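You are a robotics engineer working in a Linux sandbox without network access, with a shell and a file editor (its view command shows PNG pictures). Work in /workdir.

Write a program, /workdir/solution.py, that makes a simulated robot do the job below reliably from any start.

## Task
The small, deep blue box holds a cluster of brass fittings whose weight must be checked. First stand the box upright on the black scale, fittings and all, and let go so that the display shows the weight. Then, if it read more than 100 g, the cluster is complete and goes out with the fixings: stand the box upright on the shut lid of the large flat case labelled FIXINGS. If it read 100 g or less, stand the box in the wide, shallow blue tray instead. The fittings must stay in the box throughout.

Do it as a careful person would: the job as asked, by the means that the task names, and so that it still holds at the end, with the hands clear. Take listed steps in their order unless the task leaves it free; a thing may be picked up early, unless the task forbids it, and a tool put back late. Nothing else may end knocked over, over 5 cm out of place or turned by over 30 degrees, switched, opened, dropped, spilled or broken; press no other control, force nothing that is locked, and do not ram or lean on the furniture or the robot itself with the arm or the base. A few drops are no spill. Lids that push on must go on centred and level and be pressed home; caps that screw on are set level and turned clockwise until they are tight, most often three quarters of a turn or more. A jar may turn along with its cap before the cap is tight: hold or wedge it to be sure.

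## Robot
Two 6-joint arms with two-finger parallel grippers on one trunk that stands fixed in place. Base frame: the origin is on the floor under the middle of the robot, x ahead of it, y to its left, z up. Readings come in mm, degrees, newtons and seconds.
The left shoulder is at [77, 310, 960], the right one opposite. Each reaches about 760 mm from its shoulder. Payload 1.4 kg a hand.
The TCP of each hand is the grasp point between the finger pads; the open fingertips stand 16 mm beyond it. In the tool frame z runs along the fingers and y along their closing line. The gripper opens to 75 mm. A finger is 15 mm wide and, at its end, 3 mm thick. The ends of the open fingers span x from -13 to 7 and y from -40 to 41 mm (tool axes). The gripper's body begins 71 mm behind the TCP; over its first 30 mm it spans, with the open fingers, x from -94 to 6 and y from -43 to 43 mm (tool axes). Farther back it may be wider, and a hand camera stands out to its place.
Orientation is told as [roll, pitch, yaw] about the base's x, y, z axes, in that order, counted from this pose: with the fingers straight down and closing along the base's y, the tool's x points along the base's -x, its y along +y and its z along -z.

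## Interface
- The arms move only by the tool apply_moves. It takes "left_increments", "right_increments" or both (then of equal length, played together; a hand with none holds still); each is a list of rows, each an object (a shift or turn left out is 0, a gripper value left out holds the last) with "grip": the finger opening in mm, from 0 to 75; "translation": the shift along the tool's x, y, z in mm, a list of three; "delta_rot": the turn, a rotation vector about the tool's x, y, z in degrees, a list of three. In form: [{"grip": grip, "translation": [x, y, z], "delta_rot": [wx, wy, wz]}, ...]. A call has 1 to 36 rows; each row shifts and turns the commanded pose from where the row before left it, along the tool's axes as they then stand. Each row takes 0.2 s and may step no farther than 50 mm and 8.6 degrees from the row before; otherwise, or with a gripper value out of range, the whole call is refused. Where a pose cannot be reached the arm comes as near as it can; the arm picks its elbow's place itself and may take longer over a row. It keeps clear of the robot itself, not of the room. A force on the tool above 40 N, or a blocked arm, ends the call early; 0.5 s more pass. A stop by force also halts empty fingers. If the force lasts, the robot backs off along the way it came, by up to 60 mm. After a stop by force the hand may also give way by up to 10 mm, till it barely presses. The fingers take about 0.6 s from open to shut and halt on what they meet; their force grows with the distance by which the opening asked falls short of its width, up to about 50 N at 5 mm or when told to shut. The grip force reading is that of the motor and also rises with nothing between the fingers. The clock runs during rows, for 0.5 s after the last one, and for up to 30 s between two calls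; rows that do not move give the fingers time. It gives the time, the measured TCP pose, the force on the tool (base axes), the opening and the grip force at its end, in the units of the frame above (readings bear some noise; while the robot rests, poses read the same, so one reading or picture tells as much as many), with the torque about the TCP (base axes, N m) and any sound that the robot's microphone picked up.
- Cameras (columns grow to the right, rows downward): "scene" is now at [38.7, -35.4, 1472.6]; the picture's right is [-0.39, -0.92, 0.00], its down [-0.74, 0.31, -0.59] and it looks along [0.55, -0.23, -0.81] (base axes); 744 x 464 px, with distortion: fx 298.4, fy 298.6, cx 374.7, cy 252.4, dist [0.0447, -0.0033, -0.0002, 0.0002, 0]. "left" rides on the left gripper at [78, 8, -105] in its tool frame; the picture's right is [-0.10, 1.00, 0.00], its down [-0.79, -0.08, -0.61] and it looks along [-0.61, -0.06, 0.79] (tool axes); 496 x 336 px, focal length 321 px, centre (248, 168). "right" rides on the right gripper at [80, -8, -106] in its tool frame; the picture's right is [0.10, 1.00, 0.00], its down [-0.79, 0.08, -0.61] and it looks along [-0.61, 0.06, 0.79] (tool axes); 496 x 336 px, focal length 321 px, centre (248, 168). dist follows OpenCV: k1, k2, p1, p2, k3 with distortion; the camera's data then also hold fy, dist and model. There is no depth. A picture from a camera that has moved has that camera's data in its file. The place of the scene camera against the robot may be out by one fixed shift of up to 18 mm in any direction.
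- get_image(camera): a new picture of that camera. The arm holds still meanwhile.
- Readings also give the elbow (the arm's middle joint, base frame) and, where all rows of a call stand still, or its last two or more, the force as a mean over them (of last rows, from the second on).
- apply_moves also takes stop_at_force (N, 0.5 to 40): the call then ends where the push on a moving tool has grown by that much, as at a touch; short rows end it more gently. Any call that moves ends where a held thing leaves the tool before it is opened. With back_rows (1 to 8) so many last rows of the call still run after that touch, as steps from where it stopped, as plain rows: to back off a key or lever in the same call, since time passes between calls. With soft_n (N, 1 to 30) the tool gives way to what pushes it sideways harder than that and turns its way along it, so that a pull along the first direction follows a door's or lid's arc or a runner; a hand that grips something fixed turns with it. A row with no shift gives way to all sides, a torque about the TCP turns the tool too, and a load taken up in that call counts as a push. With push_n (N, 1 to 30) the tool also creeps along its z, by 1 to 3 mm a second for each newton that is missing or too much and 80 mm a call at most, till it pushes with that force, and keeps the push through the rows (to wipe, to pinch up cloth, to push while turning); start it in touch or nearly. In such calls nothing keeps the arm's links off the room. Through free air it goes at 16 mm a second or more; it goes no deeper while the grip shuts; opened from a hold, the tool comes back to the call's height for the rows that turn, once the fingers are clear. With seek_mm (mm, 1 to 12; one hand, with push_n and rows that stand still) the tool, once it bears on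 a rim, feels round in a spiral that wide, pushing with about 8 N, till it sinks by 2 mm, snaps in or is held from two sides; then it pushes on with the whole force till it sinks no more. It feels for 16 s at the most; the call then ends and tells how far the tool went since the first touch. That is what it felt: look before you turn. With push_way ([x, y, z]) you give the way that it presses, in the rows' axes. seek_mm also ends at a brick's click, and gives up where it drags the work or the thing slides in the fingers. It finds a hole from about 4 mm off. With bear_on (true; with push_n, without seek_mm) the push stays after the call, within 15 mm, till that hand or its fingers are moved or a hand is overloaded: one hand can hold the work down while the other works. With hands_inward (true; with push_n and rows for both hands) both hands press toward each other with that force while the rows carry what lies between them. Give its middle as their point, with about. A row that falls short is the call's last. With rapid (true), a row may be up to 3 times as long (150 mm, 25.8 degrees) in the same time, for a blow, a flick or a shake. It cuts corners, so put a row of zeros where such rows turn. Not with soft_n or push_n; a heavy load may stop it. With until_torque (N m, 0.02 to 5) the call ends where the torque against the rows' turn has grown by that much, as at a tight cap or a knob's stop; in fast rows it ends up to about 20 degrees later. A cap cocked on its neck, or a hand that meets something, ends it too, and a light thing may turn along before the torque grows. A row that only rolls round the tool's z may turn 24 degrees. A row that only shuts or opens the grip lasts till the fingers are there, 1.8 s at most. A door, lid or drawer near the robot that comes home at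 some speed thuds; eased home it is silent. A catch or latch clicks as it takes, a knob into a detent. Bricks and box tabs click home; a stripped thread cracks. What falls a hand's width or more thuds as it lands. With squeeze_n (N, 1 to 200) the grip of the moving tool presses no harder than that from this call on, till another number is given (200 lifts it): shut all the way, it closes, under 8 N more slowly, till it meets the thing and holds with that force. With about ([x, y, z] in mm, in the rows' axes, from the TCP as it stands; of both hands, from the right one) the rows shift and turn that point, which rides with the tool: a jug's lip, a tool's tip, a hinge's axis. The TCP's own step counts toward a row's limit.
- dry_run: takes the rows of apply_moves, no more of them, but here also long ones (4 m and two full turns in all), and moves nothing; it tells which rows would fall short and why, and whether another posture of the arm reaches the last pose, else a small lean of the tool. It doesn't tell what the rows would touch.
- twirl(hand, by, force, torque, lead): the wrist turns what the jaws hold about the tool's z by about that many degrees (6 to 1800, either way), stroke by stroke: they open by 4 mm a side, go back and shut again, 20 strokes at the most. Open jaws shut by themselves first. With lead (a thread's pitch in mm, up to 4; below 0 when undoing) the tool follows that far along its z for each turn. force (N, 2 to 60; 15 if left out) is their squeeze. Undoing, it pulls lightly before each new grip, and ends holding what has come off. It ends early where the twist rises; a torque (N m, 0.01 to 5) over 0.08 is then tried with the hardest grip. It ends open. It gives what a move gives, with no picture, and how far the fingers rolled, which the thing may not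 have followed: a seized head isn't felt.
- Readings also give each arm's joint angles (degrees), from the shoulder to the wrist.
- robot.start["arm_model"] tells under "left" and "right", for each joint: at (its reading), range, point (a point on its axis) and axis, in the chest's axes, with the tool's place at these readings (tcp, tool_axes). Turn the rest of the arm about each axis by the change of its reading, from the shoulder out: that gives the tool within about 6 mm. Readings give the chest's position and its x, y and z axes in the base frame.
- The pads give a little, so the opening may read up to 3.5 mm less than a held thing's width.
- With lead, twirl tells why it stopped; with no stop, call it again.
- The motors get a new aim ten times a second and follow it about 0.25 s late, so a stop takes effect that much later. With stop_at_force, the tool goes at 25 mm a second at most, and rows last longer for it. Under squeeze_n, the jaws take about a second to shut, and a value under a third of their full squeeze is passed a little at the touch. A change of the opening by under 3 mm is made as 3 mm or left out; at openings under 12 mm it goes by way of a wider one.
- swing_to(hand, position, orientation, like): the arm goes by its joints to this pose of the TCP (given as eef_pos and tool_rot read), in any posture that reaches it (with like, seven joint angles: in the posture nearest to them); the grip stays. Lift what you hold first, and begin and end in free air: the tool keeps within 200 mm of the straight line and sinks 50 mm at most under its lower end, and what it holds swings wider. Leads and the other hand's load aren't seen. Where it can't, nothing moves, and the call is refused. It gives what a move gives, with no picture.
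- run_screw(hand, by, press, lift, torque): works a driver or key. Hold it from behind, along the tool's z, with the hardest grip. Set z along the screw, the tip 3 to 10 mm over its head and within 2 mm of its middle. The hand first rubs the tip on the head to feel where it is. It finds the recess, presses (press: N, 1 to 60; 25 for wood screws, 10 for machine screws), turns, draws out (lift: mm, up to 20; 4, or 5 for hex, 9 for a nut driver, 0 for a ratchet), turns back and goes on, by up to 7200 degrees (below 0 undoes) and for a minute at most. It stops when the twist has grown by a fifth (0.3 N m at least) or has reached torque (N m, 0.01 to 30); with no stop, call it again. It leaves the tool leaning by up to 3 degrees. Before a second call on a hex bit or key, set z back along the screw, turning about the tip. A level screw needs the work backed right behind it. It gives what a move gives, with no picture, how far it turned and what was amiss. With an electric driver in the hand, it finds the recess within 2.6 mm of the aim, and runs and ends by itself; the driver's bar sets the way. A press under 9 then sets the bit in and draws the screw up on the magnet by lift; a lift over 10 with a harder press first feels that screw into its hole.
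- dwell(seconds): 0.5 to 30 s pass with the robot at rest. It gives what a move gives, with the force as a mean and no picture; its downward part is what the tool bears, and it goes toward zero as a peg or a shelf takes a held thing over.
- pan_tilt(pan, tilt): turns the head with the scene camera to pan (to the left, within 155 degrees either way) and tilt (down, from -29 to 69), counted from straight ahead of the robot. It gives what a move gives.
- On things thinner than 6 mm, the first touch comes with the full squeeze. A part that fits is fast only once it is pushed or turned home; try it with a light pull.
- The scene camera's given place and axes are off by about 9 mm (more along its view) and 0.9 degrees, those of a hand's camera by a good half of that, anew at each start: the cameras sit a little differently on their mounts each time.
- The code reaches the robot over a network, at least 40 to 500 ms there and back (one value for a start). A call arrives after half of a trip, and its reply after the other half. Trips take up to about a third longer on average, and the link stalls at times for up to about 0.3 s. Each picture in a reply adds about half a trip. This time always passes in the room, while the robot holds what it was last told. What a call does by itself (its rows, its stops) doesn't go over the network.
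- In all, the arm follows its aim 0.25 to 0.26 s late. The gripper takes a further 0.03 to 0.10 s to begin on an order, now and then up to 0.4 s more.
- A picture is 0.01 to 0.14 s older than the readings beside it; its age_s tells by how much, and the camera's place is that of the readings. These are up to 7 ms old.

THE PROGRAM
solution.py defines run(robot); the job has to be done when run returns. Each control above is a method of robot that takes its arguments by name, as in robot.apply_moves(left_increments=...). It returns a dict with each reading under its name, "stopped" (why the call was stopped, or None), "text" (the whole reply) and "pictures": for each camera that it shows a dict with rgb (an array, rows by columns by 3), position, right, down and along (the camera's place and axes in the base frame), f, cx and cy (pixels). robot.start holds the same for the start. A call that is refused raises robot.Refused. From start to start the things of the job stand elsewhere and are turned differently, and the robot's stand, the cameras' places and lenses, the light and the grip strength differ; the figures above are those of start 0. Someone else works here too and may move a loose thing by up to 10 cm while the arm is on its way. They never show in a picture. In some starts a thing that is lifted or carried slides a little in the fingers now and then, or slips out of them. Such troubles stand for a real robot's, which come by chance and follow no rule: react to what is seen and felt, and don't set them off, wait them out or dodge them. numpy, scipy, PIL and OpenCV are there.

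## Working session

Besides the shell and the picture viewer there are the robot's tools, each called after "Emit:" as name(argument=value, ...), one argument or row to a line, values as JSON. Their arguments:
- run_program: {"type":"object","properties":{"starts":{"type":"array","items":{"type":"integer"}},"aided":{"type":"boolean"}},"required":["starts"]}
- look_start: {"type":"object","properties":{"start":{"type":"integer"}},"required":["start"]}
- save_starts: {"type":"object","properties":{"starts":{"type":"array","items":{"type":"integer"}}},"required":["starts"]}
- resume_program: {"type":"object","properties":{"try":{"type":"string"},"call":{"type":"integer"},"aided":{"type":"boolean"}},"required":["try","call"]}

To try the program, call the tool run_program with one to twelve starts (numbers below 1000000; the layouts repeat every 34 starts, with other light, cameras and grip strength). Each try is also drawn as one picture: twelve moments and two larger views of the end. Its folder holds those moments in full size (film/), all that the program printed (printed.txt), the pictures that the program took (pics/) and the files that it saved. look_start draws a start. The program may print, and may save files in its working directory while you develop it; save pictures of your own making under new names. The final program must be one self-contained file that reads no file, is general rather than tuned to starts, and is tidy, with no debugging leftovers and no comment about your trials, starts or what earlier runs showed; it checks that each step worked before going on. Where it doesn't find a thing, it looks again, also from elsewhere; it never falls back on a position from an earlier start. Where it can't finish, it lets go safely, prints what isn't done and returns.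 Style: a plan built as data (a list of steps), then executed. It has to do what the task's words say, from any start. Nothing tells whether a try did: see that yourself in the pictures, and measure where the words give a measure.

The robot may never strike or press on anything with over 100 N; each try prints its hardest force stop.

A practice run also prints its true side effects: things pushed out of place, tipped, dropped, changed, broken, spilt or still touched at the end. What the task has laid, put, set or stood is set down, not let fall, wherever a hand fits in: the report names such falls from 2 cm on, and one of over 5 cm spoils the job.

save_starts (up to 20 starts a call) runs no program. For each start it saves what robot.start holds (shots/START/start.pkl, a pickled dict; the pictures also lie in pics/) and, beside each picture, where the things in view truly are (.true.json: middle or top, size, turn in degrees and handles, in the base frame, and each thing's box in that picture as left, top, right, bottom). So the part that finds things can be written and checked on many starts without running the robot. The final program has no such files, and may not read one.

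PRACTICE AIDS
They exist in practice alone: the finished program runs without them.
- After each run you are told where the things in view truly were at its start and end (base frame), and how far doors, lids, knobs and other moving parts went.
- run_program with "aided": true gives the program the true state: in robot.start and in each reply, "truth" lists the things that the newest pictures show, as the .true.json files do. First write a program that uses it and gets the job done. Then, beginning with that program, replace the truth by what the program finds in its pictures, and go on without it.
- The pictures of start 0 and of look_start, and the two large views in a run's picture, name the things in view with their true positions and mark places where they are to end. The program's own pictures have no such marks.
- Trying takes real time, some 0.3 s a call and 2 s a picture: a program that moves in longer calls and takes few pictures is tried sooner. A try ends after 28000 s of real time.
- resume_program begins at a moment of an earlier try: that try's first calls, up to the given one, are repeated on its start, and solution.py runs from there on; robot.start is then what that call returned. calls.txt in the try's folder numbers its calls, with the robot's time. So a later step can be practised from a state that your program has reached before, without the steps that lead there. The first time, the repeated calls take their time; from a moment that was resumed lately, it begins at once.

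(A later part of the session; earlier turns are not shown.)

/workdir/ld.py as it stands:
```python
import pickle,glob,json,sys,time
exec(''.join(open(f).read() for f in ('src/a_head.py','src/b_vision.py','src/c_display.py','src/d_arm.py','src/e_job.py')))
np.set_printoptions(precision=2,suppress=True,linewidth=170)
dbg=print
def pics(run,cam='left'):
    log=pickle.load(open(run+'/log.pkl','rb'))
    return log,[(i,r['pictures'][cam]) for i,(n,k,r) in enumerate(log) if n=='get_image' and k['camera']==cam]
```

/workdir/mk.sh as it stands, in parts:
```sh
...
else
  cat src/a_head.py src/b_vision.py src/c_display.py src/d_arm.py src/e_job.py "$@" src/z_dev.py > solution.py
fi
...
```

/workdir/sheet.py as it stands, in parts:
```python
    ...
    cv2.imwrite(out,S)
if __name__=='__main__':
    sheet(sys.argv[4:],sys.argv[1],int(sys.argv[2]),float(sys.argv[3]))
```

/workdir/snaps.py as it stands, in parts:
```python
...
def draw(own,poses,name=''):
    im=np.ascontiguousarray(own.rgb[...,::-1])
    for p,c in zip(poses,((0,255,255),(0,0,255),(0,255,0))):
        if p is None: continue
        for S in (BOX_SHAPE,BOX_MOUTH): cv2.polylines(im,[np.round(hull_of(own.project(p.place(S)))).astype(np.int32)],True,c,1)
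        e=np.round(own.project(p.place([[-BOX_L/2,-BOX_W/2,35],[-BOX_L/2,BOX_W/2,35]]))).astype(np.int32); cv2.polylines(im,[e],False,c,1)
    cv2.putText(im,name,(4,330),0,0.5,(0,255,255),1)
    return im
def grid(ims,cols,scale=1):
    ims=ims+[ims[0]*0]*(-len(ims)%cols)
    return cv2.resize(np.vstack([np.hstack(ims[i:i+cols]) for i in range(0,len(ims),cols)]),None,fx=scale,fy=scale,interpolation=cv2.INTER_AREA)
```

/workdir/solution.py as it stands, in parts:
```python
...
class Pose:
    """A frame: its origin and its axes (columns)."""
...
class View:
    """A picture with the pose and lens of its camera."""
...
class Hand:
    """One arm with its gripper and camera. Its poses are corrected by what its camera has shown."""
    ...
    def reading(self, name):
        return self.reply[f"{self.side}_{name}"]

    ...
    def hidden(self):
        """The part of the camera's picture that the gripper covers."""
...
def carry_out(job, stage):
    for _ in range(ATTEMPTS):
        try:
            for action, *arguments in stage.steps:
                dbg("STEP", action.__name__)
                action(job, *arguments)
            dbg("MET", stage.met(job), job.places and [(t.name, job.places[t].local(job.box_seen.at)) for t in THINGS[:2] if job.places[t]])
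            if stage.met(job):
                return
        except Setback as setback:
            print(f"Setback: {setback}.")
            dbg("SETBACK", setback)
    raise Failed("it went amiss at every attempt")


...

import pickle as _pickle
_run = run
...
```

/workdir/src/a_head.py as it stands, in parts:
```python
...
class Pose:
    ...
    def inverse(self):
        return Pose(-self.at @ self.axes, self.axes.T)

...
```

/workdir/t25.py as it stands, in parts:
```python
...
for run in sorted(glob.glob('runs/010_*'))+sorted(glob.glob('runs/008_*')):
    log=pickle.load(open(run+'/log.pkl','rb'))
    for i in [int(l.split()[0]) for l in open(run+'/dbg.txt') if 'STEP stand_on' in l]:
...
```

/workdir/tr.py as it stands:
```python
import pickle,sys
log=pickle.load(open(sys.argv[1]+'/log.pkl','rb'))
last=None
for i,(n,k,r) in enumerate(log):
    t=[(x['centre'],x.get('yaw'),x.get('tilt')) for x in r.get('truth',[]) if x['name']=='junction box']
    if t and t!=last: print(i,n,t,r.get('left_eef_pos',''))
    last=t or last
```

Emit:
run_program(
  starts=[5,16,22,2,8,15],
  aided=true,
)

```text
start 5: the program ran to its end; ended at 166 s after 119 calls; force stops 0; side effects: none; picture: runs/013_start5/film.png
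truly, at the start (base frame, mm): junction box middle [551.0, 99.0, 770.0], turned 135.0 degrees; mixing scale middle [676.0, 197.0, 744.0], turned 38.0 degrees; organizer lid middle [610.0, -297.0, 799.0], turned to -0.0 degrees (shut 0.0, open 110.0); organizer latch middle [439.0, -227.0, 794.0], turned to -0.0 degrees (shut 0.0, open 70.0); abrasive disc middle [343.0, -138.0, 766.0], turned 135.0 degrees; abrasive disc carton middle [325.0, -163.0, 750.0], turned -135.0 degrees; masking tape roll middle [435.0, -46.0, 759.0], turned 135.0 degrees; wire nut middle [477.0, -322.0, 751.0], turned -177.0 degrees; corner bracket middle [534.0, -265.0, 759.0], turned 149.0 degrees; corner bracket middle [576.0, -223.0, 759.0], turned 164.0 degrees; screw organizer middle [609.0, -298.0, 766.0], turned -135.0 degrees; driver bit middle [675.0, -123.0, 742.0], turned 135.0 degrees; brass tee middle [562.0, 86.0, 746.0], turned 135.0 degrees; wire nut middle [590.0, -435.0, 751.0], turned 140.0 degrees; corner bracket middle [647.0, -378.0, 759.0], turned 142.0 degrees
truly, at the end (base frame, mm): junction box middle [604.0, -270.0, 845.0], turned -177.0 degrees; mixing scale middle [676.0, 197.0, 744.0], turned 38.0 degrees; organizer lid middle [610.0, -297.0, 799.0], turned to -0.0 degrees (shut 0.0, open 110.0); wire nut middle [477.0, -322.0, 751.0], turned -177.0 degrees
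truly, parts that move: organizer lid turns from 0 (shut) to 110 (open) degrees: -0 at the start, -0 to -0 on the way, -0 at the end; organizer latch turns from 0 (shut) to 70 (open) degrees: -0 at the start, -0 to -0 on the way, -0 at the end; mixing scale tare button slides from 0 (shut) to 2 (open) mm: -0 at the start, -0 to -0 on the way, -0 at the end
The scale reads 130 g.
Done.

start 16: the program ran to its end; ended at 297 s after 199 calls; force stops 0; side effects: none; picture: runs/013_start16/film.png
truly, at the start (base frame, mm): junction box middle [586.0, 135.0, 770.0], turned 135.0 degrees; mixing scale middle [754.0, 218.0, 744.0], turned 32.0 degrees; organizer lid middle [645.0, -261.0, 799.0], turned to -0.0 degrees (shut 0.0, open 110.0); abrasive disc middle [378.0, -103.0, 766.0], turned 135.0 degrees; abrasive disc carton middle [361.0, -127.0, 750.0], turned -135.0 degrees; organizer latch middle [474.0, -191.0, 794.0], turned to -0.0 degrees (shut 0.0, open 70.0); masking tape roll middle [470.0, -11.0, 759.0], turned 135.0 degrees; wire nut middle [513.0, -286.0, 751.0], turned -177.0 degrees
truly, at the end (base frame, mm): junction box middle [635.0, -242.0, 845.0], turned -172.0 degrees; mixing scale middle [754.0, 218.0, 744.0], turned 32.0 degrees; organizer lid middle [645.0, -261.0, 799.0], turned to -0.0 degrees (shut 0.0, open 110.0)
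truly, parts that move: organizer lid turns from 0 (shut) to 110 (open) degrees: -0 at the start, -0 to -0 on the way, -0 at the end; organizer latch turns from 0 (shut) to 70 (open) degrees: -0 at the start, -0 to -0 on the way, -0 at the end; mixing scale tare button slides from 0 (shut) to 2 (open) mm: -0 at the start, -0 to -0 on the way, -0 at the end
The scale reads 130 g.
Setback: the box is not between the fingers.
Setback: the box has slid too far in the fingers.
Setback: the box has slid too far in the fingers.
Done.

start 22: the program ran to its end; ended at 213 s after 157 calls; force stops 0; side effects: none; picture: runs/013_start22/film.png
truly, at the start (base frame, mm): junction box middle [551.0, 99.0, 770.0], turned 135.0 degrees; mixing scale middle [675.0, 165.0, 744.0], turned -136.0 degrees; organizer lid middle [610.0, -297.0, 799.0], turned to -0.0 degrees (shut 0.0, open 110.0); abrasive disc middle [343.0, -138.0, 766.0], turned 135.0 degrees; abrasive disc carton middle [325.0, -163.0, 750.0], turned -135.0 degrees; organizer latch middle [439.0, -227.0, 794.0], turned to -0.0 degrees (shut 0.0, open 70.0); masking tape roll middle [435.0, -46.0, 759.0], turned 135.0 degrees; wire nut middle [477.0, -322.0, 751.0], turned -177.0 degrees; corner bracket middle [576.0, -223.0, 759.0], turned 164.0 degrees; brass tee middle [562.0, 86.0, 746.0], turned 135.0 degrees; screw organizer middle [609.0, -298.0, 766.0], turned -135.0 degrees
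truly, at the end (base frame, mm): junction box middle [597.0, -274.0, 845.0], turned -177.0 degrees; mixing scale middle [675.0, 165.0, 744.0], turned -136.0 degrees; organizer lid middle [610.0, -297.0, 799.0], turned to -0.0 degrees (shut 0.0, open 110.0); wire nut middle [477.0, -322.0, 751.0], turned -177.0 degrees
truly, parts that move: organizer lid turns from 0 (shut) to 110 (open) degrees: -0 at the start, -0 to -0 on the way, -0 at the end; organizer latch turns from 0 (shut) to 70 (open) degrees: -0 at the start, -0 to -0 on the way, -0 at the end; mixing scale tare button slides from 0 (shut) to 2 (open) mm: -0 at the start, -0 to -0 on the way, -0 at the end
Setback: the left arm was stopped: stopped in row 4 (left hand): the held thing left the tool; the commanded pose is now the measured one.
Setback: the left arm was stopped: stopped in row 1 (left hand): the held thing left the tool; the commanded pose is now the measured one.
The scale reads 130 g.
Setback: the box is not between the fingers.
Done.

start 2: the program ran to its end; ended at 176 s after 131 calls; force stops 0; side effects: none; picture: runs/013_start2/film.png
truly, at the start (base frame, mm): junction box middle [480.0, 99.0, 770.0], turned 135.0 degrees; mixing scale middle [702.0, 152.0, 744.0], turned -132.0 degrees; organizer lid middle [539.0, -297.0, 799.0], turned to -0.0 degrees (shut 0.0, open 110.0); organizer latch middle [368.0, -227.0, 794.0], turned to -0.0 degrees (shut 0.0, open 70.0); abrasive disc middle [272.0, -138.0, 766.0], turned 135.0 degrees; abrasive disc carton middle [255.0, -163.0, 750.0], turned -135.0 degrees; masking tape roll middle [364.0, -46.0, 759.0], turned 135.0 degrees; brass elbow middle [460.0, 117.0, 746.0], turned 135.0 degrees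; wire nut middle [407.0, -322.0, 751.0], turned -177.0 degrees; corner bracket middle [463.0, -265.0, 759.0], turned 149.0 degrees; corner bracket middle [506.0, -223.0, 759.0], turned 164.0 degrees; brass tee middle [492.0, 86.0, 746.0], turned 135.0 degrees; screw organizer middle [539.0, -298.0, 766.0], turned -135.0 degrees; driver bit middle [562.0, -166.0, 742.0], turned 135.0 degrees; mixing scale tare button middle [602.0, 169.0, 754.0], slid to -0.0 (shut 0.0, open 2.0); driver bit middle [604.0, -123.0, 742.0], turned 135.0 degrees
truly, at the end (base frame, mm): junction box middle [705.0, 130.0, 788.0], turned 166.0 degrees; mixing scale middle [702.0, 152.0, 744.0], turned -132.0 degrees; organizer lid middle [539.0, -297.0, 799.0], turned to -0.0 degrees (shut 0.0, open 110.0); wire nut middle [407.0, -322.0, 751.0], turned -177.0 degrees; mixing scale tare button middle [602.0, 169.0, 754.0], slid to -0.0 (shut 0.0, open 2.0); wire nut middle [520.0, -435.0, 751.0], turned 140.0 degrees; brass tee middle [722.0, 124.0, 764.0], turned 166.0 degrees; organizer latch middle [368.0, -227.0, 794.0], turned to -0.0 degrees (shut 0.0, open 70.0)
truly, parts that move: organizer lid turns from 0 (shut) to 110 (open) degrees: -0 at the start, -0 to -0 on the way, -0 at the end; organizer latch turns from 0 (shut) to 70 (open) degrees: -0 at the start, -0 to -0 on the way, -0 at the end; mixing scale tare button slides from 0 (shut) to 2 (open) mm: -0 at the start, -0 to -0 on the way, -0 at the end
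The scale reads 130 g.
Setback: the box is not between the fingers.
Setback: the box has slid too far in the fingers.
Setback: the box is not between the fingers.
Setback: the left arm does not reach that far.
Setback: the left arm does not reach that far.
Setback: the left arm does not reach that far.
Setback: the left arm does not reach that far.
Setback: the left arm does not reach that far.
Stopped: it went amiss at every attempt. Not done: stand the box on the FIXINGS case; move it in from the case's edge

start 8: the program ran to its end; ended at 132 s after 85 calls; force stops 0; side effects: none; picture: runs/013_start8/film.png
truly, at the start (base frame, mm): junction box middle [516.0, 135.0, 770.0], turned 135.0 degrees; mixing scale middle [655.0, 252.0, 744.0], turned 132.0 degrees; organizer lid middle [575.0, -261.0, 799.0], turned to -0.0 degrees (shut 0.0, open 110.0); abrasive disc middle [308.0, -103.0, 766.0], turned 135.0 degrees; organizer latch middle [403.0, -191.0, 794.0], turned to -0.0 degrees (shut 0.0, open 70.0); abrasive disc carton middle [290.0, -127.0, 750.0], turned -135.0 degrees; masking tape roll middle [400.0, -11.0, 759.0], turned 135.0 degrees; wire nut middle [442.0, -286.0, 751.0], turned -177.0 degrees; corner bracket middle [541.0, -187.0, 759.0], turned 164.0 degrees; driver bit middle [597.0, -130.0, 742.0], turned 135.0 degrees; brass tee middle [527.0, 121.0, 746.0], turned 135.0 degrees; screw organizer middle [574.0, -263.0, 766.0], turned -135.0 degrees; driver bit middle [640.0, -88.0, 742.0], turned 135.0 degrees; wire nut middle [555.0, -400.0, 751.0], turned 140.0 degrees; corner bracket middle [612.0, -343.0, 759.0], turned 142.0 degrees; corner bracket middle [654.0, -301.0, 759.0], turned -166.0 degrees
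truly, at the end (base frame, mm): junction box middle [570.0, -239.0, 845.0], turned 131.0 degrees; mixing scale middle [655.0, 252.0, 744.0], turned 132.0 degrees; organizer lid middle [575.0, -261.0, 799.0], turned to -0.0 degrees (shut 0.0, open 110.0); wire nut middle [442.0, -286.0, 751.0], turned -177.0 degrees
truly, parts that move: organizer lid turns from 0 (shut) to 110 (open) degrees: -0 at the start, -0 to -0 on the way, -0 at the end; organizer latch turns from 0 (shut) to 70 (open) degrees: -0 at the start, -0 to -0 on the way, -0 at the end; mixing scale tare button slides from 0 (shut) to 2 (open) mm: -0 at the start, -0 to -0 on the way, -0 at the end
The scale reads 130 g.
Done.

start 15: the program ran to its end; ended at 147 s after 108 calls; force stops 0; side effects: none; picture: runs/013_start15/film.png
truly, at the start (base frame, mm): junction box middle [480.0, 170.0, 770.0], turned 135.0 degrees; mixing scale middle [626.0, 259.0, 744.0], turned -52.0 degrees; organizer lid middle [539.0, -226.0, 799.0], turned to -0.0 degrees (shut 0.0, open 110.0); abrasive disc middle [272.0, -67.0, 766.0], turned 135.0 degrees; organizer latch middle [368.0, -156.0, 794.0], turned to -0.0 degrees (shut 0.0, open 70.0); abrasive disc carton middle [255.0, -92.0, 750.0], turned -135.0 degrees; brass elbow middle [460.0, 187.0, 746.0], turned 135.0 degrees; masking tape roll middle [364.0, 25.0, 759.0], turned 135.0 degrees; brass tee middle [492.0, 157.0, 746.0], turned 135.0 degrees; wire nut middle [407.0, -251.0, 751.0], turned -177.0 degrees; corner bracket middle [463.0, -194.0, 759.0], turned 149.0 degrees; mixing scale tare button middle [592.0, 163.0, 754.0], slid to -0.0 (shut 0.0, open 2.0); corner bracket middle [506.0, -152.0, 759.0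], turned 164.0 degrees; driver bit middle [562.0, -95.0, 742.0], turned 135.0 degrees; screw organizer middle [539.0, -228.0, 766.0], turned -135.0 degrees; driver bit middle [604.0, -53.0, 742.0], turned 135.0 degrees
truly, at the end (base frame, mm): junction box middle [507.0, -214.0, 845.0], turned 133.0 degrees; mixing scale middle [626.0, 259.0, 744.0], turned -52.0 degrees; organizer lid middle [539.0, -226.0, 799.0], turned to -0.0 degrees (shut 0.0, open 110.0); wire nut middle [477.0, -407.0, 751.0], turned -179.0 degrees; wire nut middle [407.0, -251.0, 751.0], turned -177.0 degrees; wire nut middle [520.0, -364.0, 751.0], turned 140.0 degrees
truly, parts that move: organizer lid turns from 0 (shut) to 110 (open) degrees: -0 at the start, -0 to -0 on the way, -0 at the end; organizer latch turns from 0 (shut) to 70 (open) degrees: -0 at the start, -0 to -0 on the way, -0 at the end; mixing scale tare button slides from 0 (shut) to 2 (open) mm: -0 at the start, -0 to -0 on the way, -0 at the end
The scale reads 130 g.
Setback: the box is not between the fingers.
Done.
```

```bash
cd /workdir && grep -v "^[0-9]* \(follow\|head box\|grasp\|scale\|lid\|coarse\)" runs/013_start2/dbg.txt | sed -n 1,110p | cut -c1-190; python tr.py runs/013_start2 | cut -c1-120 | tail -30
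```

```text
0 STEP calibrate
4 calibrate right [-1.9 -3.4  4.2] 0.83
6 calibrate left [-4.5  0.4 -5.1] 0.81
6 MET True {}
6 STEP let_go
6 STEP survey
8 STEP choose_move
8 STEP sight_box
11 see box [478.8  93.7 735.1] -46.0 share 0.97 lean [-0.5  1.9 -0.3]
11 offset [-5.1  2.1  0. ] False tilt 15
12 STEP grip_box
15 see box [478.5  93.8 739. ] -46.1 share 0.69 lean [ 0.2  3.  -1.3]
19 slide 0 0.6 [478.5  93.9 739.1]
19 at grip [ 1.7 -0.   3.3] [ 3.3 -1.1  1. ]
20 grip 57.5 52.1
20 STEP carry
20 goal [711.5 130.  753. ] 0 [ 0. 18.  0.]
23 slide -2 0.66 [469.9  98.4 785.7]
26 slide 0 0.64 [504.8 100.6 802.4]
29 slide 0 0.69 [706.4 129.7 799.7]
30 STEP set_down
37 landed [710.8 127.7 762. ] [  0.3  -0.2 -15.2] [-0.9 -5.6 -2.8 -0.9 -1.  -0.4] pressing [-0.9 -2.4  9. ]
40 STEP read_display
40 viewpoint 1.24 [652.2 236.6 907.2] [597.3 320.9 994.1]
43 read 130 False
43 viewpoint 1.15 [540.5 187.5 877.9] [539.9 112.4 987.5]
47 read 130 False
47 STEP survey
50 MET True [('scale', array([ 7.3, 22.8,  0. ])), ('lid', array([-429.5, -179.1,  -57. ]))]
50 STEP let_go
50 STEP survey
52 STEP choose_move
52 STEP sight_box
55 see box [709.3 124.6 755.4] -14.9 share 0.81 lean [-0.6  2.5 -0.3]
55 offset [-5.5  5.3  0. ] True tilt 30
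55 STEP grip_box
58 see box [705.1 128.2 761.6] -14.4 share 0.94 lean [ 0.1  2.7 -0.4]
65 slide 36 0.71 [705.1 128.3 725.5]
65 at grip [ 1.1 -0.  -0.5] [31.4 -0.1 16.8]
65 SETBACK the box is not between the fingers
65 STEP let_go
68 STEP survey
71 STEP choose_move
71 STEP sight_box
74 see box [709.4 123.9 755.6] -15.4 share 0.93 lean [-0.4  2.3  0.1]
74 offset [-5.4  4.5  0. ] True tilt 30
74 STEP grip_box
77 see box [705.1 127.3 762. ] -15.0 share 0.94 lean [ 0.3  2.6 -0.2]
84 slide 6 0.68 [705.3 127.3 756.2]
84 at grip [ 0.2 -0.1  1.3] [6.3 0.1 3.4]
85 grip 57.5 51.3
85 STEP carry
85 goal [ 499.1 -269.5  806. ] 20 [ -2.6 -49.8  -4. ]
88 slide 30 0.74 [695.8 129.9 767.1]
88 SETBACK the box has slid too far in the fingers
88 STEP let_go
94 landed [704.9 129.2 761.4] [ -0.    0.4 -14.9] [ 1.1 -5.5 -2.5 -0.1 -0.2] pressing [-1.1  2.2  3.9]
97 STEP survey
100 STEP choose_move
100 STEP sight_box
103 see box [705.2 124.2 755.5] -14.9 share 0.95 lean [-0.5  2.1  0.3]
103 offset [-5.9  3.7  0. ] True tilt 30
103 STEP grip_box
106 see box [706.5 126.4 756.1] -15.0 share 0.98 lean [ 0.1 -6.  -0.9]
110 slide 38 0.59 [706.5 125.5 718.6]
110 at grip [-1.3 -0.3 -1.5] [30.6 -0.2 19.2]
110 SETBACK the box is not between the fingers
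110 STEP let_go
113 STEP survey
113 SETBACK the left arm does not reach that far
113 STEP let_go
116 STEP survey
116 SETBACK the left arm does not reach that far
116 STEP let_go
119 STEP survey
119 SETBACK the left arm does not reach that far
119 STEP let_go
122 STEP survey
122 SETBACK the left arm does not reach that far
122 STEP let_go
124 FELL SHORT ["left hand out of reach, approached as far as the arm can: row 2 (row 2: the arm can't take that pose from this posture; short by 15.0 mm and 0.0 degrees)"]
125 STEP survey
125 SETBACK the left arm does not reach that far
127 FELL SHORT ["left hand out of reach, approached as far as the arm can: row 1 (row 1: the arm can't take that pose from this posture; short by 4.0 mm and 0.0 degrees)"]
130 FELL SHORT ["left hand out of reach, approached as far as the arm can: row 1 (row 1: the arm can't take that pose from this posture; short by 4.0 mm and 0.0 degrees)"]
0 start [([480.0, 99.0, 770.0], 135.0, 0)] [352.3, 180.7, 964.2]
17 apply_moves [([481.0, 99.0, 770.0], 135.0, 0)] [480.2, 93.7, 774.2]
20 apply_moves [([481.0, 98.0, 770.0], 135.0, 0)] [480.3, 94.0, 774.3]
21 apply_moves [([472.0, 102.0, 813.0], 135.0, 3)] [472.3, 96.9, 818.7]
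24 apply_moves [([505.0, 103.0, 830.0], 139.0, 1)] [506.1, 99.6, 835.5]
25 dwell [([505.0, 104.0, 830.0], 139.0, 1)] [506.2, 99.6, 835.6]
27 apply_moves [([705.0, 129.0, 826.0], 165.0, 2)] [707.9, 128.6, 832.5]
31 apply_moves [([705.0, 130.0, 800.0], 165.0, 2)] [707.8, 129.3, 806.8]
32 apply_moves [([706.0, 129.0, 799.0], 165.0, 2)] [708.9, 128.8, 805.9]
33 apply_moves [([704.0, 130.0, 794.0], 165.0, 2)] [707.5, 129.2, 800.3]
34 apply_moves [([705.0, 130.0, 791.0], 165.0, 2)] [708.0, 128.8, 797.5]
35 apply_moves [([706.0, 129.0, 790.0], 166.0, 2)] [709.0, 128.9, 796.6]
36 apply_moves [([707.0, 129.0, 789.0], 166.0, 1)] [710.1, 128.1, 795.6]
37 apply_moves [([709.0, 128.0, 789.0], 166.0, 1)] [711.9, 127.3, 795.2]
39 apply_moves [([709.0, 129.0, 788.0], 166.0, 0)] [713.5, 127.4, 798.3]
86 apply_moves [([696.0, 132.0, 794.0], 166.0, 0)] [686.5, 132.6, 843.6]
89 apply_moves [([698.0, 132.0, 796.0], 166.0, 1)] [688.1, 133.0, 844.8]
90 apply_moves [([700.0, 131.0, 798.0], 166.0, 1)] [689.1, 132.3, 845.9]
91 apply_moves [([700.0, 131.0, 792.0], 166.0, 1)] [689.4, 132.3, 840.4]
92 apply_moves [([701.0, 131.0, 789.0], 166.0, 2)] [690.5, 132.7, 837.9]
93 apply_moves [([703.0, 130.0, 790.0], 166.0, 2)] [691.3, 131.2, 837.8]
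94 apply_moves [([704.0, 130.0, 790.0], 166.0, 3)] [692.6, 132.5, 837.6]
96 apply_moves [([705.0, 130.0, 788.0], 166.0, 0)] [694.2, 131.4, 840.3]
```

```bash
cd /workdir && for s in 5 16 22 8 15; do echo == $s; grep -B1 "at grip" runs/013_start$s/dbg.txt | grep -v '^--' | cut -c1-150; done
```

```text
== 5
20 slide 0 0.88 [550.5  94.4 741.5]
20 at grip [-0.7 -0.5 -1.4] [-0.5  1.3 -1.2]
62 slide 0 0.81 [660.1 200.8 764.3]
62 at grip [ 0.2  0.  -1.6] [-1.2 -0.  -0.8]
98 slide -4 0.81 [ 626.6 -126.5  807.3]
98 at grip [ 0.2  0.8 -1. ] [-3.6 -0.7 -3.1]
== 16
19 slide 0 0.87 [585.2 135.9 740.3]
19 at grip [-0.3  1.1 -1.7] [-2.2 -0.7 -0.3]
66 slide 38 0.67 [753.4 221.2 723.3]
66 at grip [-0.1  0.6 -1. ] [32.8 -0.8 17.1]
85 slide 2 0.78 [754.2 222.4 759.4]
85 at grip [ 1.4 -0.5  2.1] [4.3 0.3 0.8]
114 slide 0 0.65 [762.1 219.6 760. ]
114 at grip [-0.7  0.  -1.3] [-1.2 -0.8 -0.3]
140 slide 2 0.71 [758.3 219.7 759.7]
140 at grip [-1.  -0.5 -1.1] [0.1 0.7 1.2]
179 slide 0 0.75 [ 640.8 -106.4  807.4]
179 at grip [ 0.1  0.9 -1.7] [-1.2 -0.4 -1.6]
== 22
20 slide 0 0.77 [554.7  98.5 739.7]
20 at grip [-1.3  0.7 -2.9] [-2.6  1.4 -1.1]
39 slide 0 0.83 [546.4  97.8 739.9]
39 at grip [-1.5  0.5 -2.2] [-2.4  0.7 -0.7]
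81 slide 38 0.73 [688.9 136.8 722.5]
81 at grip [-0.6  0.7 -1.8] [29.1 -0.5 21.5]
97 slide 2 0.7 [687.8 133.9 759. ]
97 at grip [0.2 0.2 1.2] [ 2.8 -0.3  1.5]
135 slide -2 0.79 [ 623.1 -141.3  802.8]
135 at grip [-0.1  0.3  1.6] [-0.2 -0.2 -0. ]
== 8
22 slide 0 0.89 [513.4 128.1 743.8]
22 at grip [-1.4 -0.  -1.2] [-1.4  0.9 -0.6]
63 slide 0 0.81 [632.  235.5 769.7]
63 at grip [-0.7 -0.6 -1.4] [-0.7  0.5  0.1]
== 15
19 slide 0 0.81 [481.9 175.3 730.8]
19 at grip [0.6 0.9 1.8] [ 0.7 -1.1  1.6]
64 slide 34 0.64 [644.9 270.8 710.3]
64 at grip [-1.6  1.2 -3.6] [23.9 -0.3 19. ]
81 slide 2 0.71 [644.9 271.9 742.6]
81 at grip [-0.   1.1 -0.2] [ 1.5 -1.   1.1]
```

```bash
cd /workdir && cat snaps.py | head -60; cat t26.py | head -50
```

```text
exec(open('ld.py').read())
def load():
    out=[]
    for f in sorted(glob.glob('runs/01[1-9]_start*/snap*.pkl')):
        for tag,rgb,at,axes,M,hat,haxes,tat,taxes,hid,truth in pickle.load(open(f,'rb')):
            t=[x for x in truth or [] if x['name']=='junction box']
            out.append(dict(name=f[5:-4]+tag,view=View(rgb,Pose(at,axes),M,np.zeros(5)),held=Pose(hat,haxes),tool=Pose(tat,taxes),hidden=hid,truth=t and t[0]))
    return out
def draw(own,poses,name=''):
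    im=np.ascontiguousarray(own.rgb[...,::-1])
    for p,c in zip(poses,((0,255,255),(0,0,255),(0,255,0))):
        if p is None: continue
        for S in (BOX_SHAPE,BOX_MOUTH): cv2.polylines(im,[np.round(hull_of(own.project(p.place(S)))).astype(np.int32)],True,c,1)
        e=np.round(own.project(p.place([[-BOX_L/2,-BOX_W/2,35],[-BOX_L/2,BOX_W/2,35]]))).astype(np.int32); cv2.polylines(im,[e],False,c,1)
    cv2.putText(im,name,(4,330),0,0.5,(0,255,255),1)
    return im
def grid(ims,cols,scale=1):
    ims=ims+[ims[0]*0]*(-len(ims)%cols)
    return cv2.resize(np.vstack([np.hstack(ims[i:i+cols]) for i in range(0,len(ims),cols)]),None,fx=scale,fy=scale,interpolation=cv2.INTER_AREA)
exec(open('snaps.py').read())
S=load(); dbg=lambda *a:0
base={}
for s in S:
    v=s['view']; t=time.time(); blue=blueness(v.rgb); down=-UP@s['tool'].axes
    sags=np.arange(-6,62,2); sc=[box_likeness(v,blue,s['held'].shifted(g*down)) for g in sags]
    tr=(s['tool']@s['held']).at[2]+35-s['truth']['centre'][2]
    if s['name'].endswith('open'): base=tr
    print(s['name'][4:],'at0 %.2f best %.2f sag'%(sc[3],max(sc)),sags[np.argmax(sc)],'true ~',round(tr-base),end=' | ' if not s['name'].endswith('carried') and not s['name'].endswith('shut') else '\n')
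print(time.time()-t)
ims=[]
for s in (0,5,9,12,16,19,22,28,31,33,36,39):
    v=View.of(pickle.load(open(f'shots/{s}/start.pkl','rb'))['pictures']['scene']); im=np.ascontiguousarray(v.rgb[...,::-1])
    for u in v.project(find_clutter(v)).astype(int): cv2.circle(im,tuple(u),1,(0,0,255),-1)
    ims.append(im)
cv2.imwrite('v/s1.png',grid(ims,3,0.7))
```

```bash
cd /workdir && cat > src/z_dev.py <<'E'


import pickle as _pickle
_run = run
_snaps = []
def _flat(p): return (p.at, p.axes)
def _hook(job_class):
    slide0, box0, pic0 = job_class.see_slide, job_class.see_box, Hand.picture
    def picture(s):
        s.last = pic0(s); return s.last
    def snap(kind, job, given, got, lean, extra):
        h = job.hand; v = h.last; log = job.robot.log
        t = [x for x in log[-1][2].get('truth', []) if x['name'] == 'junction box']
        _snaps.append(dict(kind=kind, call=len(log) - 1, cam=_flat(v.pose), M=v.matrix, given=_flat(given), got=got and _flat(got), read=_flat(h.read_pose), lean=lean, hidden=h.hidden(),
                           truth=t and t[0], width=h.reading('grip_width'), extra=extra, side=h.side, grasp=_flat(job.grasp)))
    def see_slide(s, held, *a, **k):
        r = slide0(s, held, *a, **k); snap('slide', s, held, r[0], s.hand.lean, r[1]); return r
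    def see_box(s, guess, *a, **k):
        lean, r = s.hand.lean, (None, None)
        try: r = box0(s, guess, *a, **k)
        finally: snap('box', s, guess, r[0], lean, (r[1], s.hand.lean_spread, k))
        return r
    job_class.see_slide, job_class.see_box, Hand.picture = see_slide, see_box, picture
_hook(Job)
class _Proxy:
    def __init__(s, r): s._r = r; s.start = r.start; s.Refused = r.Refused; s.log = [('start', {}, r.start)]
    def __getattr__(s, n):
        f = getattr(s._r, n)
        def g(**k):
            out = f(**k); s.log.append((n, k, out)); return out
        return g
def run(robot):
    import builtins, io
    p = _Proxy(robot); buf = io.StringIO()
    globals()['dbg'] = lambda *a: builtins.print(len(p.log) - 1, *a, file=buf)
    np.set_printoptions(precision=1, suppress=True, linewidth=170)
    _snaps.clear()
    try: _run(p)
    finally:
        _pickle.dump(p.log, open('log.pkl', 'wb')); open('dbg.txt', 'w').write(buf.getvalue()); _pickle.dump(_snaps, open('shots.pkl', 'wb'))
E
cat > replay.py <<'E'
import sys,pickle,os
for run_ in sys.argv[1:]:
    src=open(run_+'/solution.py').read(); src=src[:src.index('import pickle as _pickle')]+open('src/z_dev.py').read()
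    log=pickle.load(open(run_+'/log.pkl','rb'))
    class Fake:
        class Refused(Exception): pass
        start=log[0][2]; i=0
        def __getattr__(s,n):
            def g(**k):
                s.i+=1; assert log[s.i][0]==n,(s.i,n,log[s.i][0]); return log[s.i][2]
            return g
    g={'__name__':'__main__'}; exec(src,g)
    os.chdir(run_)
    try: g['run'](Fake())
    finally: os.chdir('/workdir')
E
cat > sn.py <<'E'
exec(open('snaps.py').read())
def load(pat):
    out=[]
    for f in sorted(glob.glob(f'runs/{pat}/shots.pkl')):
        log=pickle.load(open(f[:-9]+'log.pkl','rb'))
        for s in pickle.load(open(f,'rb')):
            s['view']=View(np.asarray(log[s['call']][2]['pictures'][s['side']]['rgb']),Pose(*s['cam']),s['M'],np.zeros(5))
            for k in ('given','got','read','grasp'): s[k]=s[k] and Pose(*s[k])
            s['tool']=Pose(s['read'].at,s['read'].axes@s['lean']); s['name']=f[5:-10].replace('_start','/')+':%d'%s['call']
            out.append(s)
    return out
E
cp -r runs/013_start2 /tmp/bk2; time (python replay.py runs/013_start2 runs/013_start16 runs/013_start8 >/dev/null & python replay.py runs/013_start5 runs/013_start22 runs/013_start15 > /dev/null; wait)
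cat > t28.py <<'E'
exec(open('sn.py').read())
S=[s for s in load('013*') if s['kind']=='slide']
ims=[]
for s in S:
    if s['name'] in sys.argv[1:]: ims.append(draw(s['view'],[s['given'],s['got']],s['name']+' %.2f'%s['extra']))
cv2.imwrite('v/s1.png',grid(ims,3))
E
python t28.py 013/2:65 013/2:84 013/2:88 013/16:66 013/22:81 013/15:64 013/8:63 013/2:19 013/2:110
```

```text
real	0m39.191s
user	1m15.219s
sys	0m1.576s
```

View /workdir/v/s1.png

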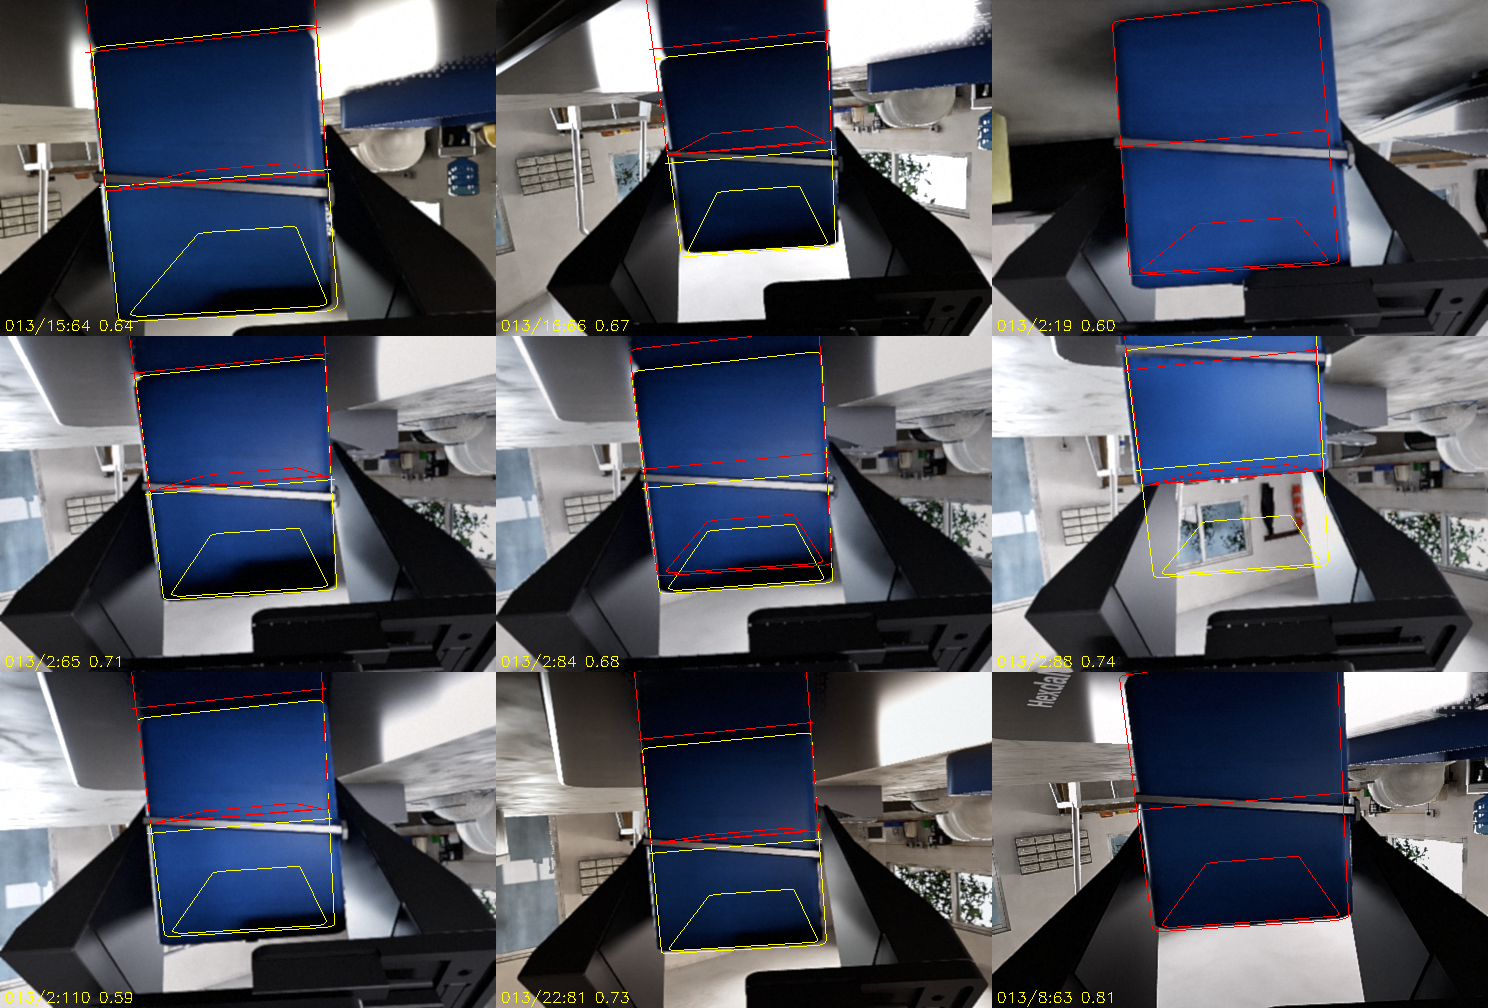

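```bash
cd /workdir && cat > t29.py <<'E'
exec(open('sn.py').read())
S=[s for s in load('013*') if s['kind']=='box']
ims=[]
for s in S:
    if s['name'] in sys.argv[1:]:
        got=Pose(s['tool'].at,s['read'].axes@s['extra'][0]).inverse()@s['got']
        ims.append(draw(s['view'],[s['tool'].inverse()@s['given'],got],s['name']))
cv2.imwrite('v/s1.png',grid(ims,3))
log=pickle.load(open('runs/013_start2/log.pkl','rb'))
for i in (55,56,57,58,64,74,75,76,77,83,103,104,105,106,107,108,109,110):
    r=log[i][2]; print(i,log[i][0],r.get('left_eef_pos'),r.get('left_tool_rot'),r.get('left_joint angles'))
print(log[104][2]['text'][:600])
E
python t29.py 013/2:15 013/2:58 013/2:77 013/2:106 013/2:103 013/2:55
```

```text
55 get_image None None None
56 apply_moves [696.8, 128.7, 855.0] [0.7, -61.8, -16.4] [15.0, 55.6, 0.0, 72.0, -9.4, 89.5, -0.7]
57 dwell [696.8, 128.9, 854.9] [0.7, -61.8, -16.3] [14.9, 55.6, 0.0, 72.0, -9.4, 89.5, -0.7]
58 get_image None None None
64 dwell [694.5, 131.2, 800.1] [0.6, -62.9, -14.8] [15.1, 61.3, 0.0, 75.7, -19.9, 90.9, 0.1]
74 get_image None None None
75 apply_moves [696.6, 130.6, 852.1] [-0.3, -61.1, -15.3] [14.7, 55.9, 0.0, 71.4, -8.4, 89.2, -0.3]
76 dwell [696.6, 130.6, 852.2] [-0.3, -61.1, -15.3] [14.7, 55.9, 0.0, 71.4, -8.4, 89.2, -0.3]
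77 get_image None None None
83 dwell [693.7, 130.3, 802.3] [0.8, -63.0, -15.3] [15.2, 60.9, 0.0, 76.0, -19.8, 90.7, -0.1]
103 get_image None None None
104 apply_moves [693.5, 130.5, 855.5] [-0.5, -61.7, -14.7] [14.9, 54.7, 0.0, 73.5, -9.9, 89.7, 0.1]
105 dwell [693.5, 130.6, 855.7] [-0.5, -61.7, -14.7] [14.9, 54.7, 0.0, 73.5, -9.9, 89.7, 0.1]
106 get_image None None None
107 apply_moves [696.4, 128.3, 806.8] [0.6, -55.2, -15.6] [15.2, 63.0, 0.0, 64.0, -2.3, 90.2, -0.2]
108 apply_moves [693.7, 130.1, 793.2] [1.3, -53.8, -16.6] [15.1, 64.4, 0.0, 63.6, -1.8, 90.1, -0.9]
109 dwell [693.6, 129.2, 793.6] [1.3, -53.9, -16.6] [15.2, 64.4, 0.0, 63.6, -1.8, 90.1, -0.9]
110 get_image None None None
time_s: 146.3
left_eef_pos: [693.5, 130.5, 855.5]
left_tool_rot: [-0.5, -61.7, -14.7]
left_contact_force: [-4.0, 1.7, 0.7]
left_ft_torque: [0.07, 0.01, -0.07]
left_grip_width: 75.1
left_grasp_force: 0.0
left_joint angles: [14.9, 54.7, 0.0, 73.5, -9.9, 89.7, 0.1]
left_elbow: [288.0, 239.1, 1112.1]
right_eef_pos: [200.8, -561.7, 999.2]
right_tool_rot: [-0.2, 0.3, -60.1]
right_contact_force: [0.8, -0.7, 0.2]
right_ft_torque: [-0.02, -0.04, 0.0]
right_grip_width: 75.1
right_grasp_force: 0.1
right_joint angles: [-61.4, 15.7, 0.0, 82.4, 82.3, 90.2, -1.3]
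right_elbow: [103.8, -380.0, 1213.9]
left joi
```

View /workdir/v/s1.png

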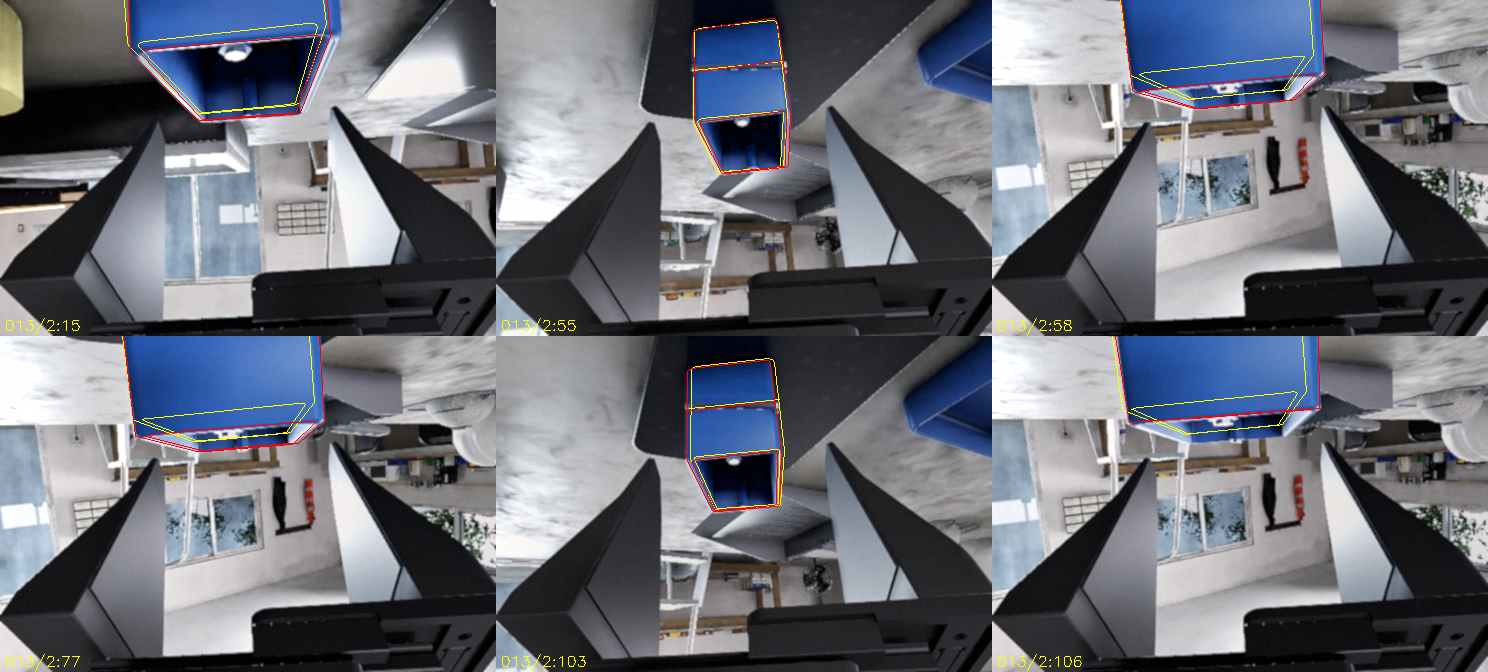

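```bash
cd /workdir && grep "slide\|SETB\|grip \|landed\|FELL" runs/013_start16/dbg.txt | cut -c1-170;  python tr.py runs/013_start16 | cut -c1-120 | awk '$1>84 && $1<150'; python - <<'E'
import pickle
log=pickle.load(open('/workdir/runs/013_start16/log.pkl','rb'))
for i in list(range(86,92))+list(range(115,121))+list(range(141,147)):
    r=log[i][2]; print(i,log[i][0],len(log[i][1].get('left_increments',[])),r.get('time_s'),r.get('left_eef_pos'),r.get('left_grip_width'),r.get('left_grasp_force'),r.get('left_contact_force'))
E
```

```text
19 slide 0 0.87 [585.2 135.9 740.3]
19 at grip [-0.3  1.1 -1.7] [-2.2 -0.7 -0.3]
20 grip 57.5 57.2
23 slide 0 0.84 [573.6 138.1 779.1]
27 slide 0 0.84 [594.3 143.1 797.4]
30 slide 0 0.84 [739.4 227.3 797.6]
39 landed [746.7 226.8 760. ] [-0.1 -0.4 -6.5] [-4.1 -4.2 -4.2 -2.8 -0.6 -1.   0. ] pressing [ 1.5 -1.8 10.6]
66 slide 38 0.67 [753.4 221.2 723.3]
66 at grip [-0.1  0.6 -1. ] [32.8 -0.8 17.1]
66 SETBACK the box is not between the fingers
85 slide 2 0.78 [754.2 222.4 759.4]
85 at grip [ 1.4 -0.5  2.1] [4.3 0.3 0.8]
86 grip 57.3 56.9
90 slide 24 0.91 [753.  222.6 773.6]
90 SETBACK the box has slid too far in the fingers
96 landed [763.9 220.6 763.3] [-0.2 -2.6 -5.2] [-2.3 -5.7 -2.4  0.1 -0.1] pressing [-1.9  0.5  5.6]
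114 slide 0 0.65 [762.1 219.6 760. ]
114 at grip [-0.7  0.  -1.3] [-1.2 -0.8 -0.3]
115 grip 57.3 57.1
118 slide 20 0.92 [747.7 222.6 760.5]
118 SETBACK the box has slid too far in the fingers
122 landed [756.8 221.9 762.3] [ 0.1  1.9 -5.3] [-1.  -1.1 -0.2] pressing [-4.5  1.6 -3.1]
140 slide 2 0.71 [758.3 219.7 759.7]
140 at grip [-1.  -0.5 -1.1] [0.1 0.7 1.2]
141 grip 57.3 56.9
144 slide 0 0.92 [743.9 221.8 779.3]
147 slide 6 0.92 [693.7  68.9 836.1]
150 slide 0 0.92 [ 635.6 -115.6  857.8]
156 landed [ 639.4 -118.6  812.5] [  0.4   0.4 -25.9] [-4.5 -0.2 -0.7 -1.7] pressing [ 1.9  1.4 -1.8]
179 slide 0 0.75 [ 640.8 -106.4  807.4]
179 at grip [ 0.1  0.9 -1.7] [-1.2 -0.4 -1.6]
180 grip 57.3 56.6
183 slide -2 0.85 [ 635.9 -109.1  856.8]
187 slide 0 0.85 [ 627.2 -243.9  855.5]
193 landed [ 633.8 -243.4  821. ] [-0.  -2.7  5.6] [-3.5 -3.7  0.3  0.3] pressing [-1.1  2.1  7. ]
86 apply_moves [([756.0, 223.0, 788.0], 176.0, 0)] [743.9, 223.3, 816.5]
87 apply_moves [([744.0, 225.0, 792.0], 176.0, 0)] [736.4, 225.1, 846.4]
88 apply_moves [([753.0, 224.0, 801.0], 176.0, 2)] [743.2, 223.4, 854.8]
91 apply_moves [([759.0, 223.0, 801.0], 176.0, 5)] [747.0, 222.5, 854.3]
92 apply_moves [([759.0, 223.0, 800.0], 176.0, 5)] [747.0, 223.4, 852.0]
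93 apply_moves [([759.0, 223.0, 794.0], 176.0, 5)] [746.4, 223.0, 846.3]
94 apply_moves [([759.0, 223.0, 792.0], 176.0, 5)] [747.1, 223.3, 843.9]
95 apply_moves [([761.0, 223.0, 792.0], 176.0, 5)] [748.5, 223.2, 844.0]
96 apply_moves [([763.0, 222.0, 793.0], 176.0, 6)] [749.5, 222.0, 843.9]
98 apply_moves [([765.0, 222.0, 788.0], 176.0, 0)] [749.9, 222.7, 844.4]
116 apply_moves [([752.0, 223.0, 801.0], 177.0, 5)] [739.1, 223.4, 832.8]
117 dwell [([751.0, 223.0, 788.0], 176.0, 0)] [739.3, 223.2, 833.1]
119 apply_moves [([757.0, 222.0, 794.0], 176.0, 2)] [744.0, 223.1, 836.8]
120 apply_moves [([757.0, 222.0, 793.0], 176.0, 2)] [744.1, 222.5, 835.8]
121 apply_moves [([757.0, 222.0, 792.0], 176.0, 2)] [744.5, 223.2, 834.7]
122 apply_moves [([759.0, 222.0, 792.0], 176.0, 3)] [745.4, 223.0, 834.5]
123 apply_moves [([758.0, 222.0, 792.0], 176.0, 3)] [745.3, 223.0, 834.5]
124 apply_moves [([760.0, 222.0, 788.0], 176.0, 0)] [749.2, 222.9, 838.3]
141 apply_moves [([761.0, 220.0, 788.0], 176.0, 0)] [745.6, 220.7, 813.5]
142 apply_moves [([747.0, 222.0, 805.0], 176.0, 5)] [734.9, 222.4, 833.8]
145 apply_moves [([698.0, 72.0, 861.0], 167.0, 6)] [684.6, 70.7, 896.4]
147 get_image [([698.0, 72.0, 862.0], 167.0, 6)] 
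148 apply_moves [([640.0, -110.0, 883.0], 156.0, 4)] [625.0, -110.4, 917.4]
86 apply_moves 2 132.8 [743.9, 223.3, 816.5] 57.3 56.9 [-4.3, 0.6, 2.5]
87 apply_moves 3 134.7 [736.4, 225.1, 846.4] 56.8 57.2 [1.3, 0.9, -3.6]
88 apply_moves 2 135.8 [743.2, 223.4, 854.8] 56.8 57.3 [4.2, -0.3, -3.5]
89 dwell 0 137.1 [743.2, 223.4, 854.9] 56.8 56.9 [4.0, -0.4, -3.1]
90 get_image 0 None None None None None
91 apply_moves 3 138.9 [747.0, 222.5, 854.3] 56.8 57.2 [9.1, -1.7, -0.8]
115 apply_moves 2 174.8 [749.8, 221.4, 811.8] 57.3 57.1 [-4.7, 1.1, 1.6]
116 apply_moves 3 176.1 [739.1, 223.4, 832.8] 58.1 0.6 [-1.9, -0.4, -4.0]
117 dwell 0 177.3 [739.3, 223.2, 833.1] 57.2 56.9 [0.7, -0.3, -4.1]
118 get_image 0 None None None None None
119 apply_moves 2 179.0 [744.0, 223.1, 836.8] 57.2 57.0 [-5.7, 1.7, 0.0]
120 apply_moves 1 180.0 [744.1, 222.5, 835.8] 57.2 56.7 [3.1, -1.2, -0.9]
141 apply_moves 2 212.9 [745.6, 220.7, 813.5] 57.3 56.9 [-6.3, 0.6, 2.3]
142 apply_moves 3 214.3 [734.9, 222.4, 833.8] 57.3 57.3 [1.2, -0.7, -4.2]
143 dwell 0 215.5 [735.1, 222.4, 833.9] 57.3 56.7 [-1.0, -0.1, -4.3]
144 get_image 0 None None None None None
145 apply_moves 8 218.4 [684.6, 70.7, 896.4] 57.2 55.5 [0.2, 0.5, -4.1]
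146 dwell 0 219.6 [684.6, 70.6, 896.6] 57.2 56.2 [0.4, 0.4, -4.2]
```

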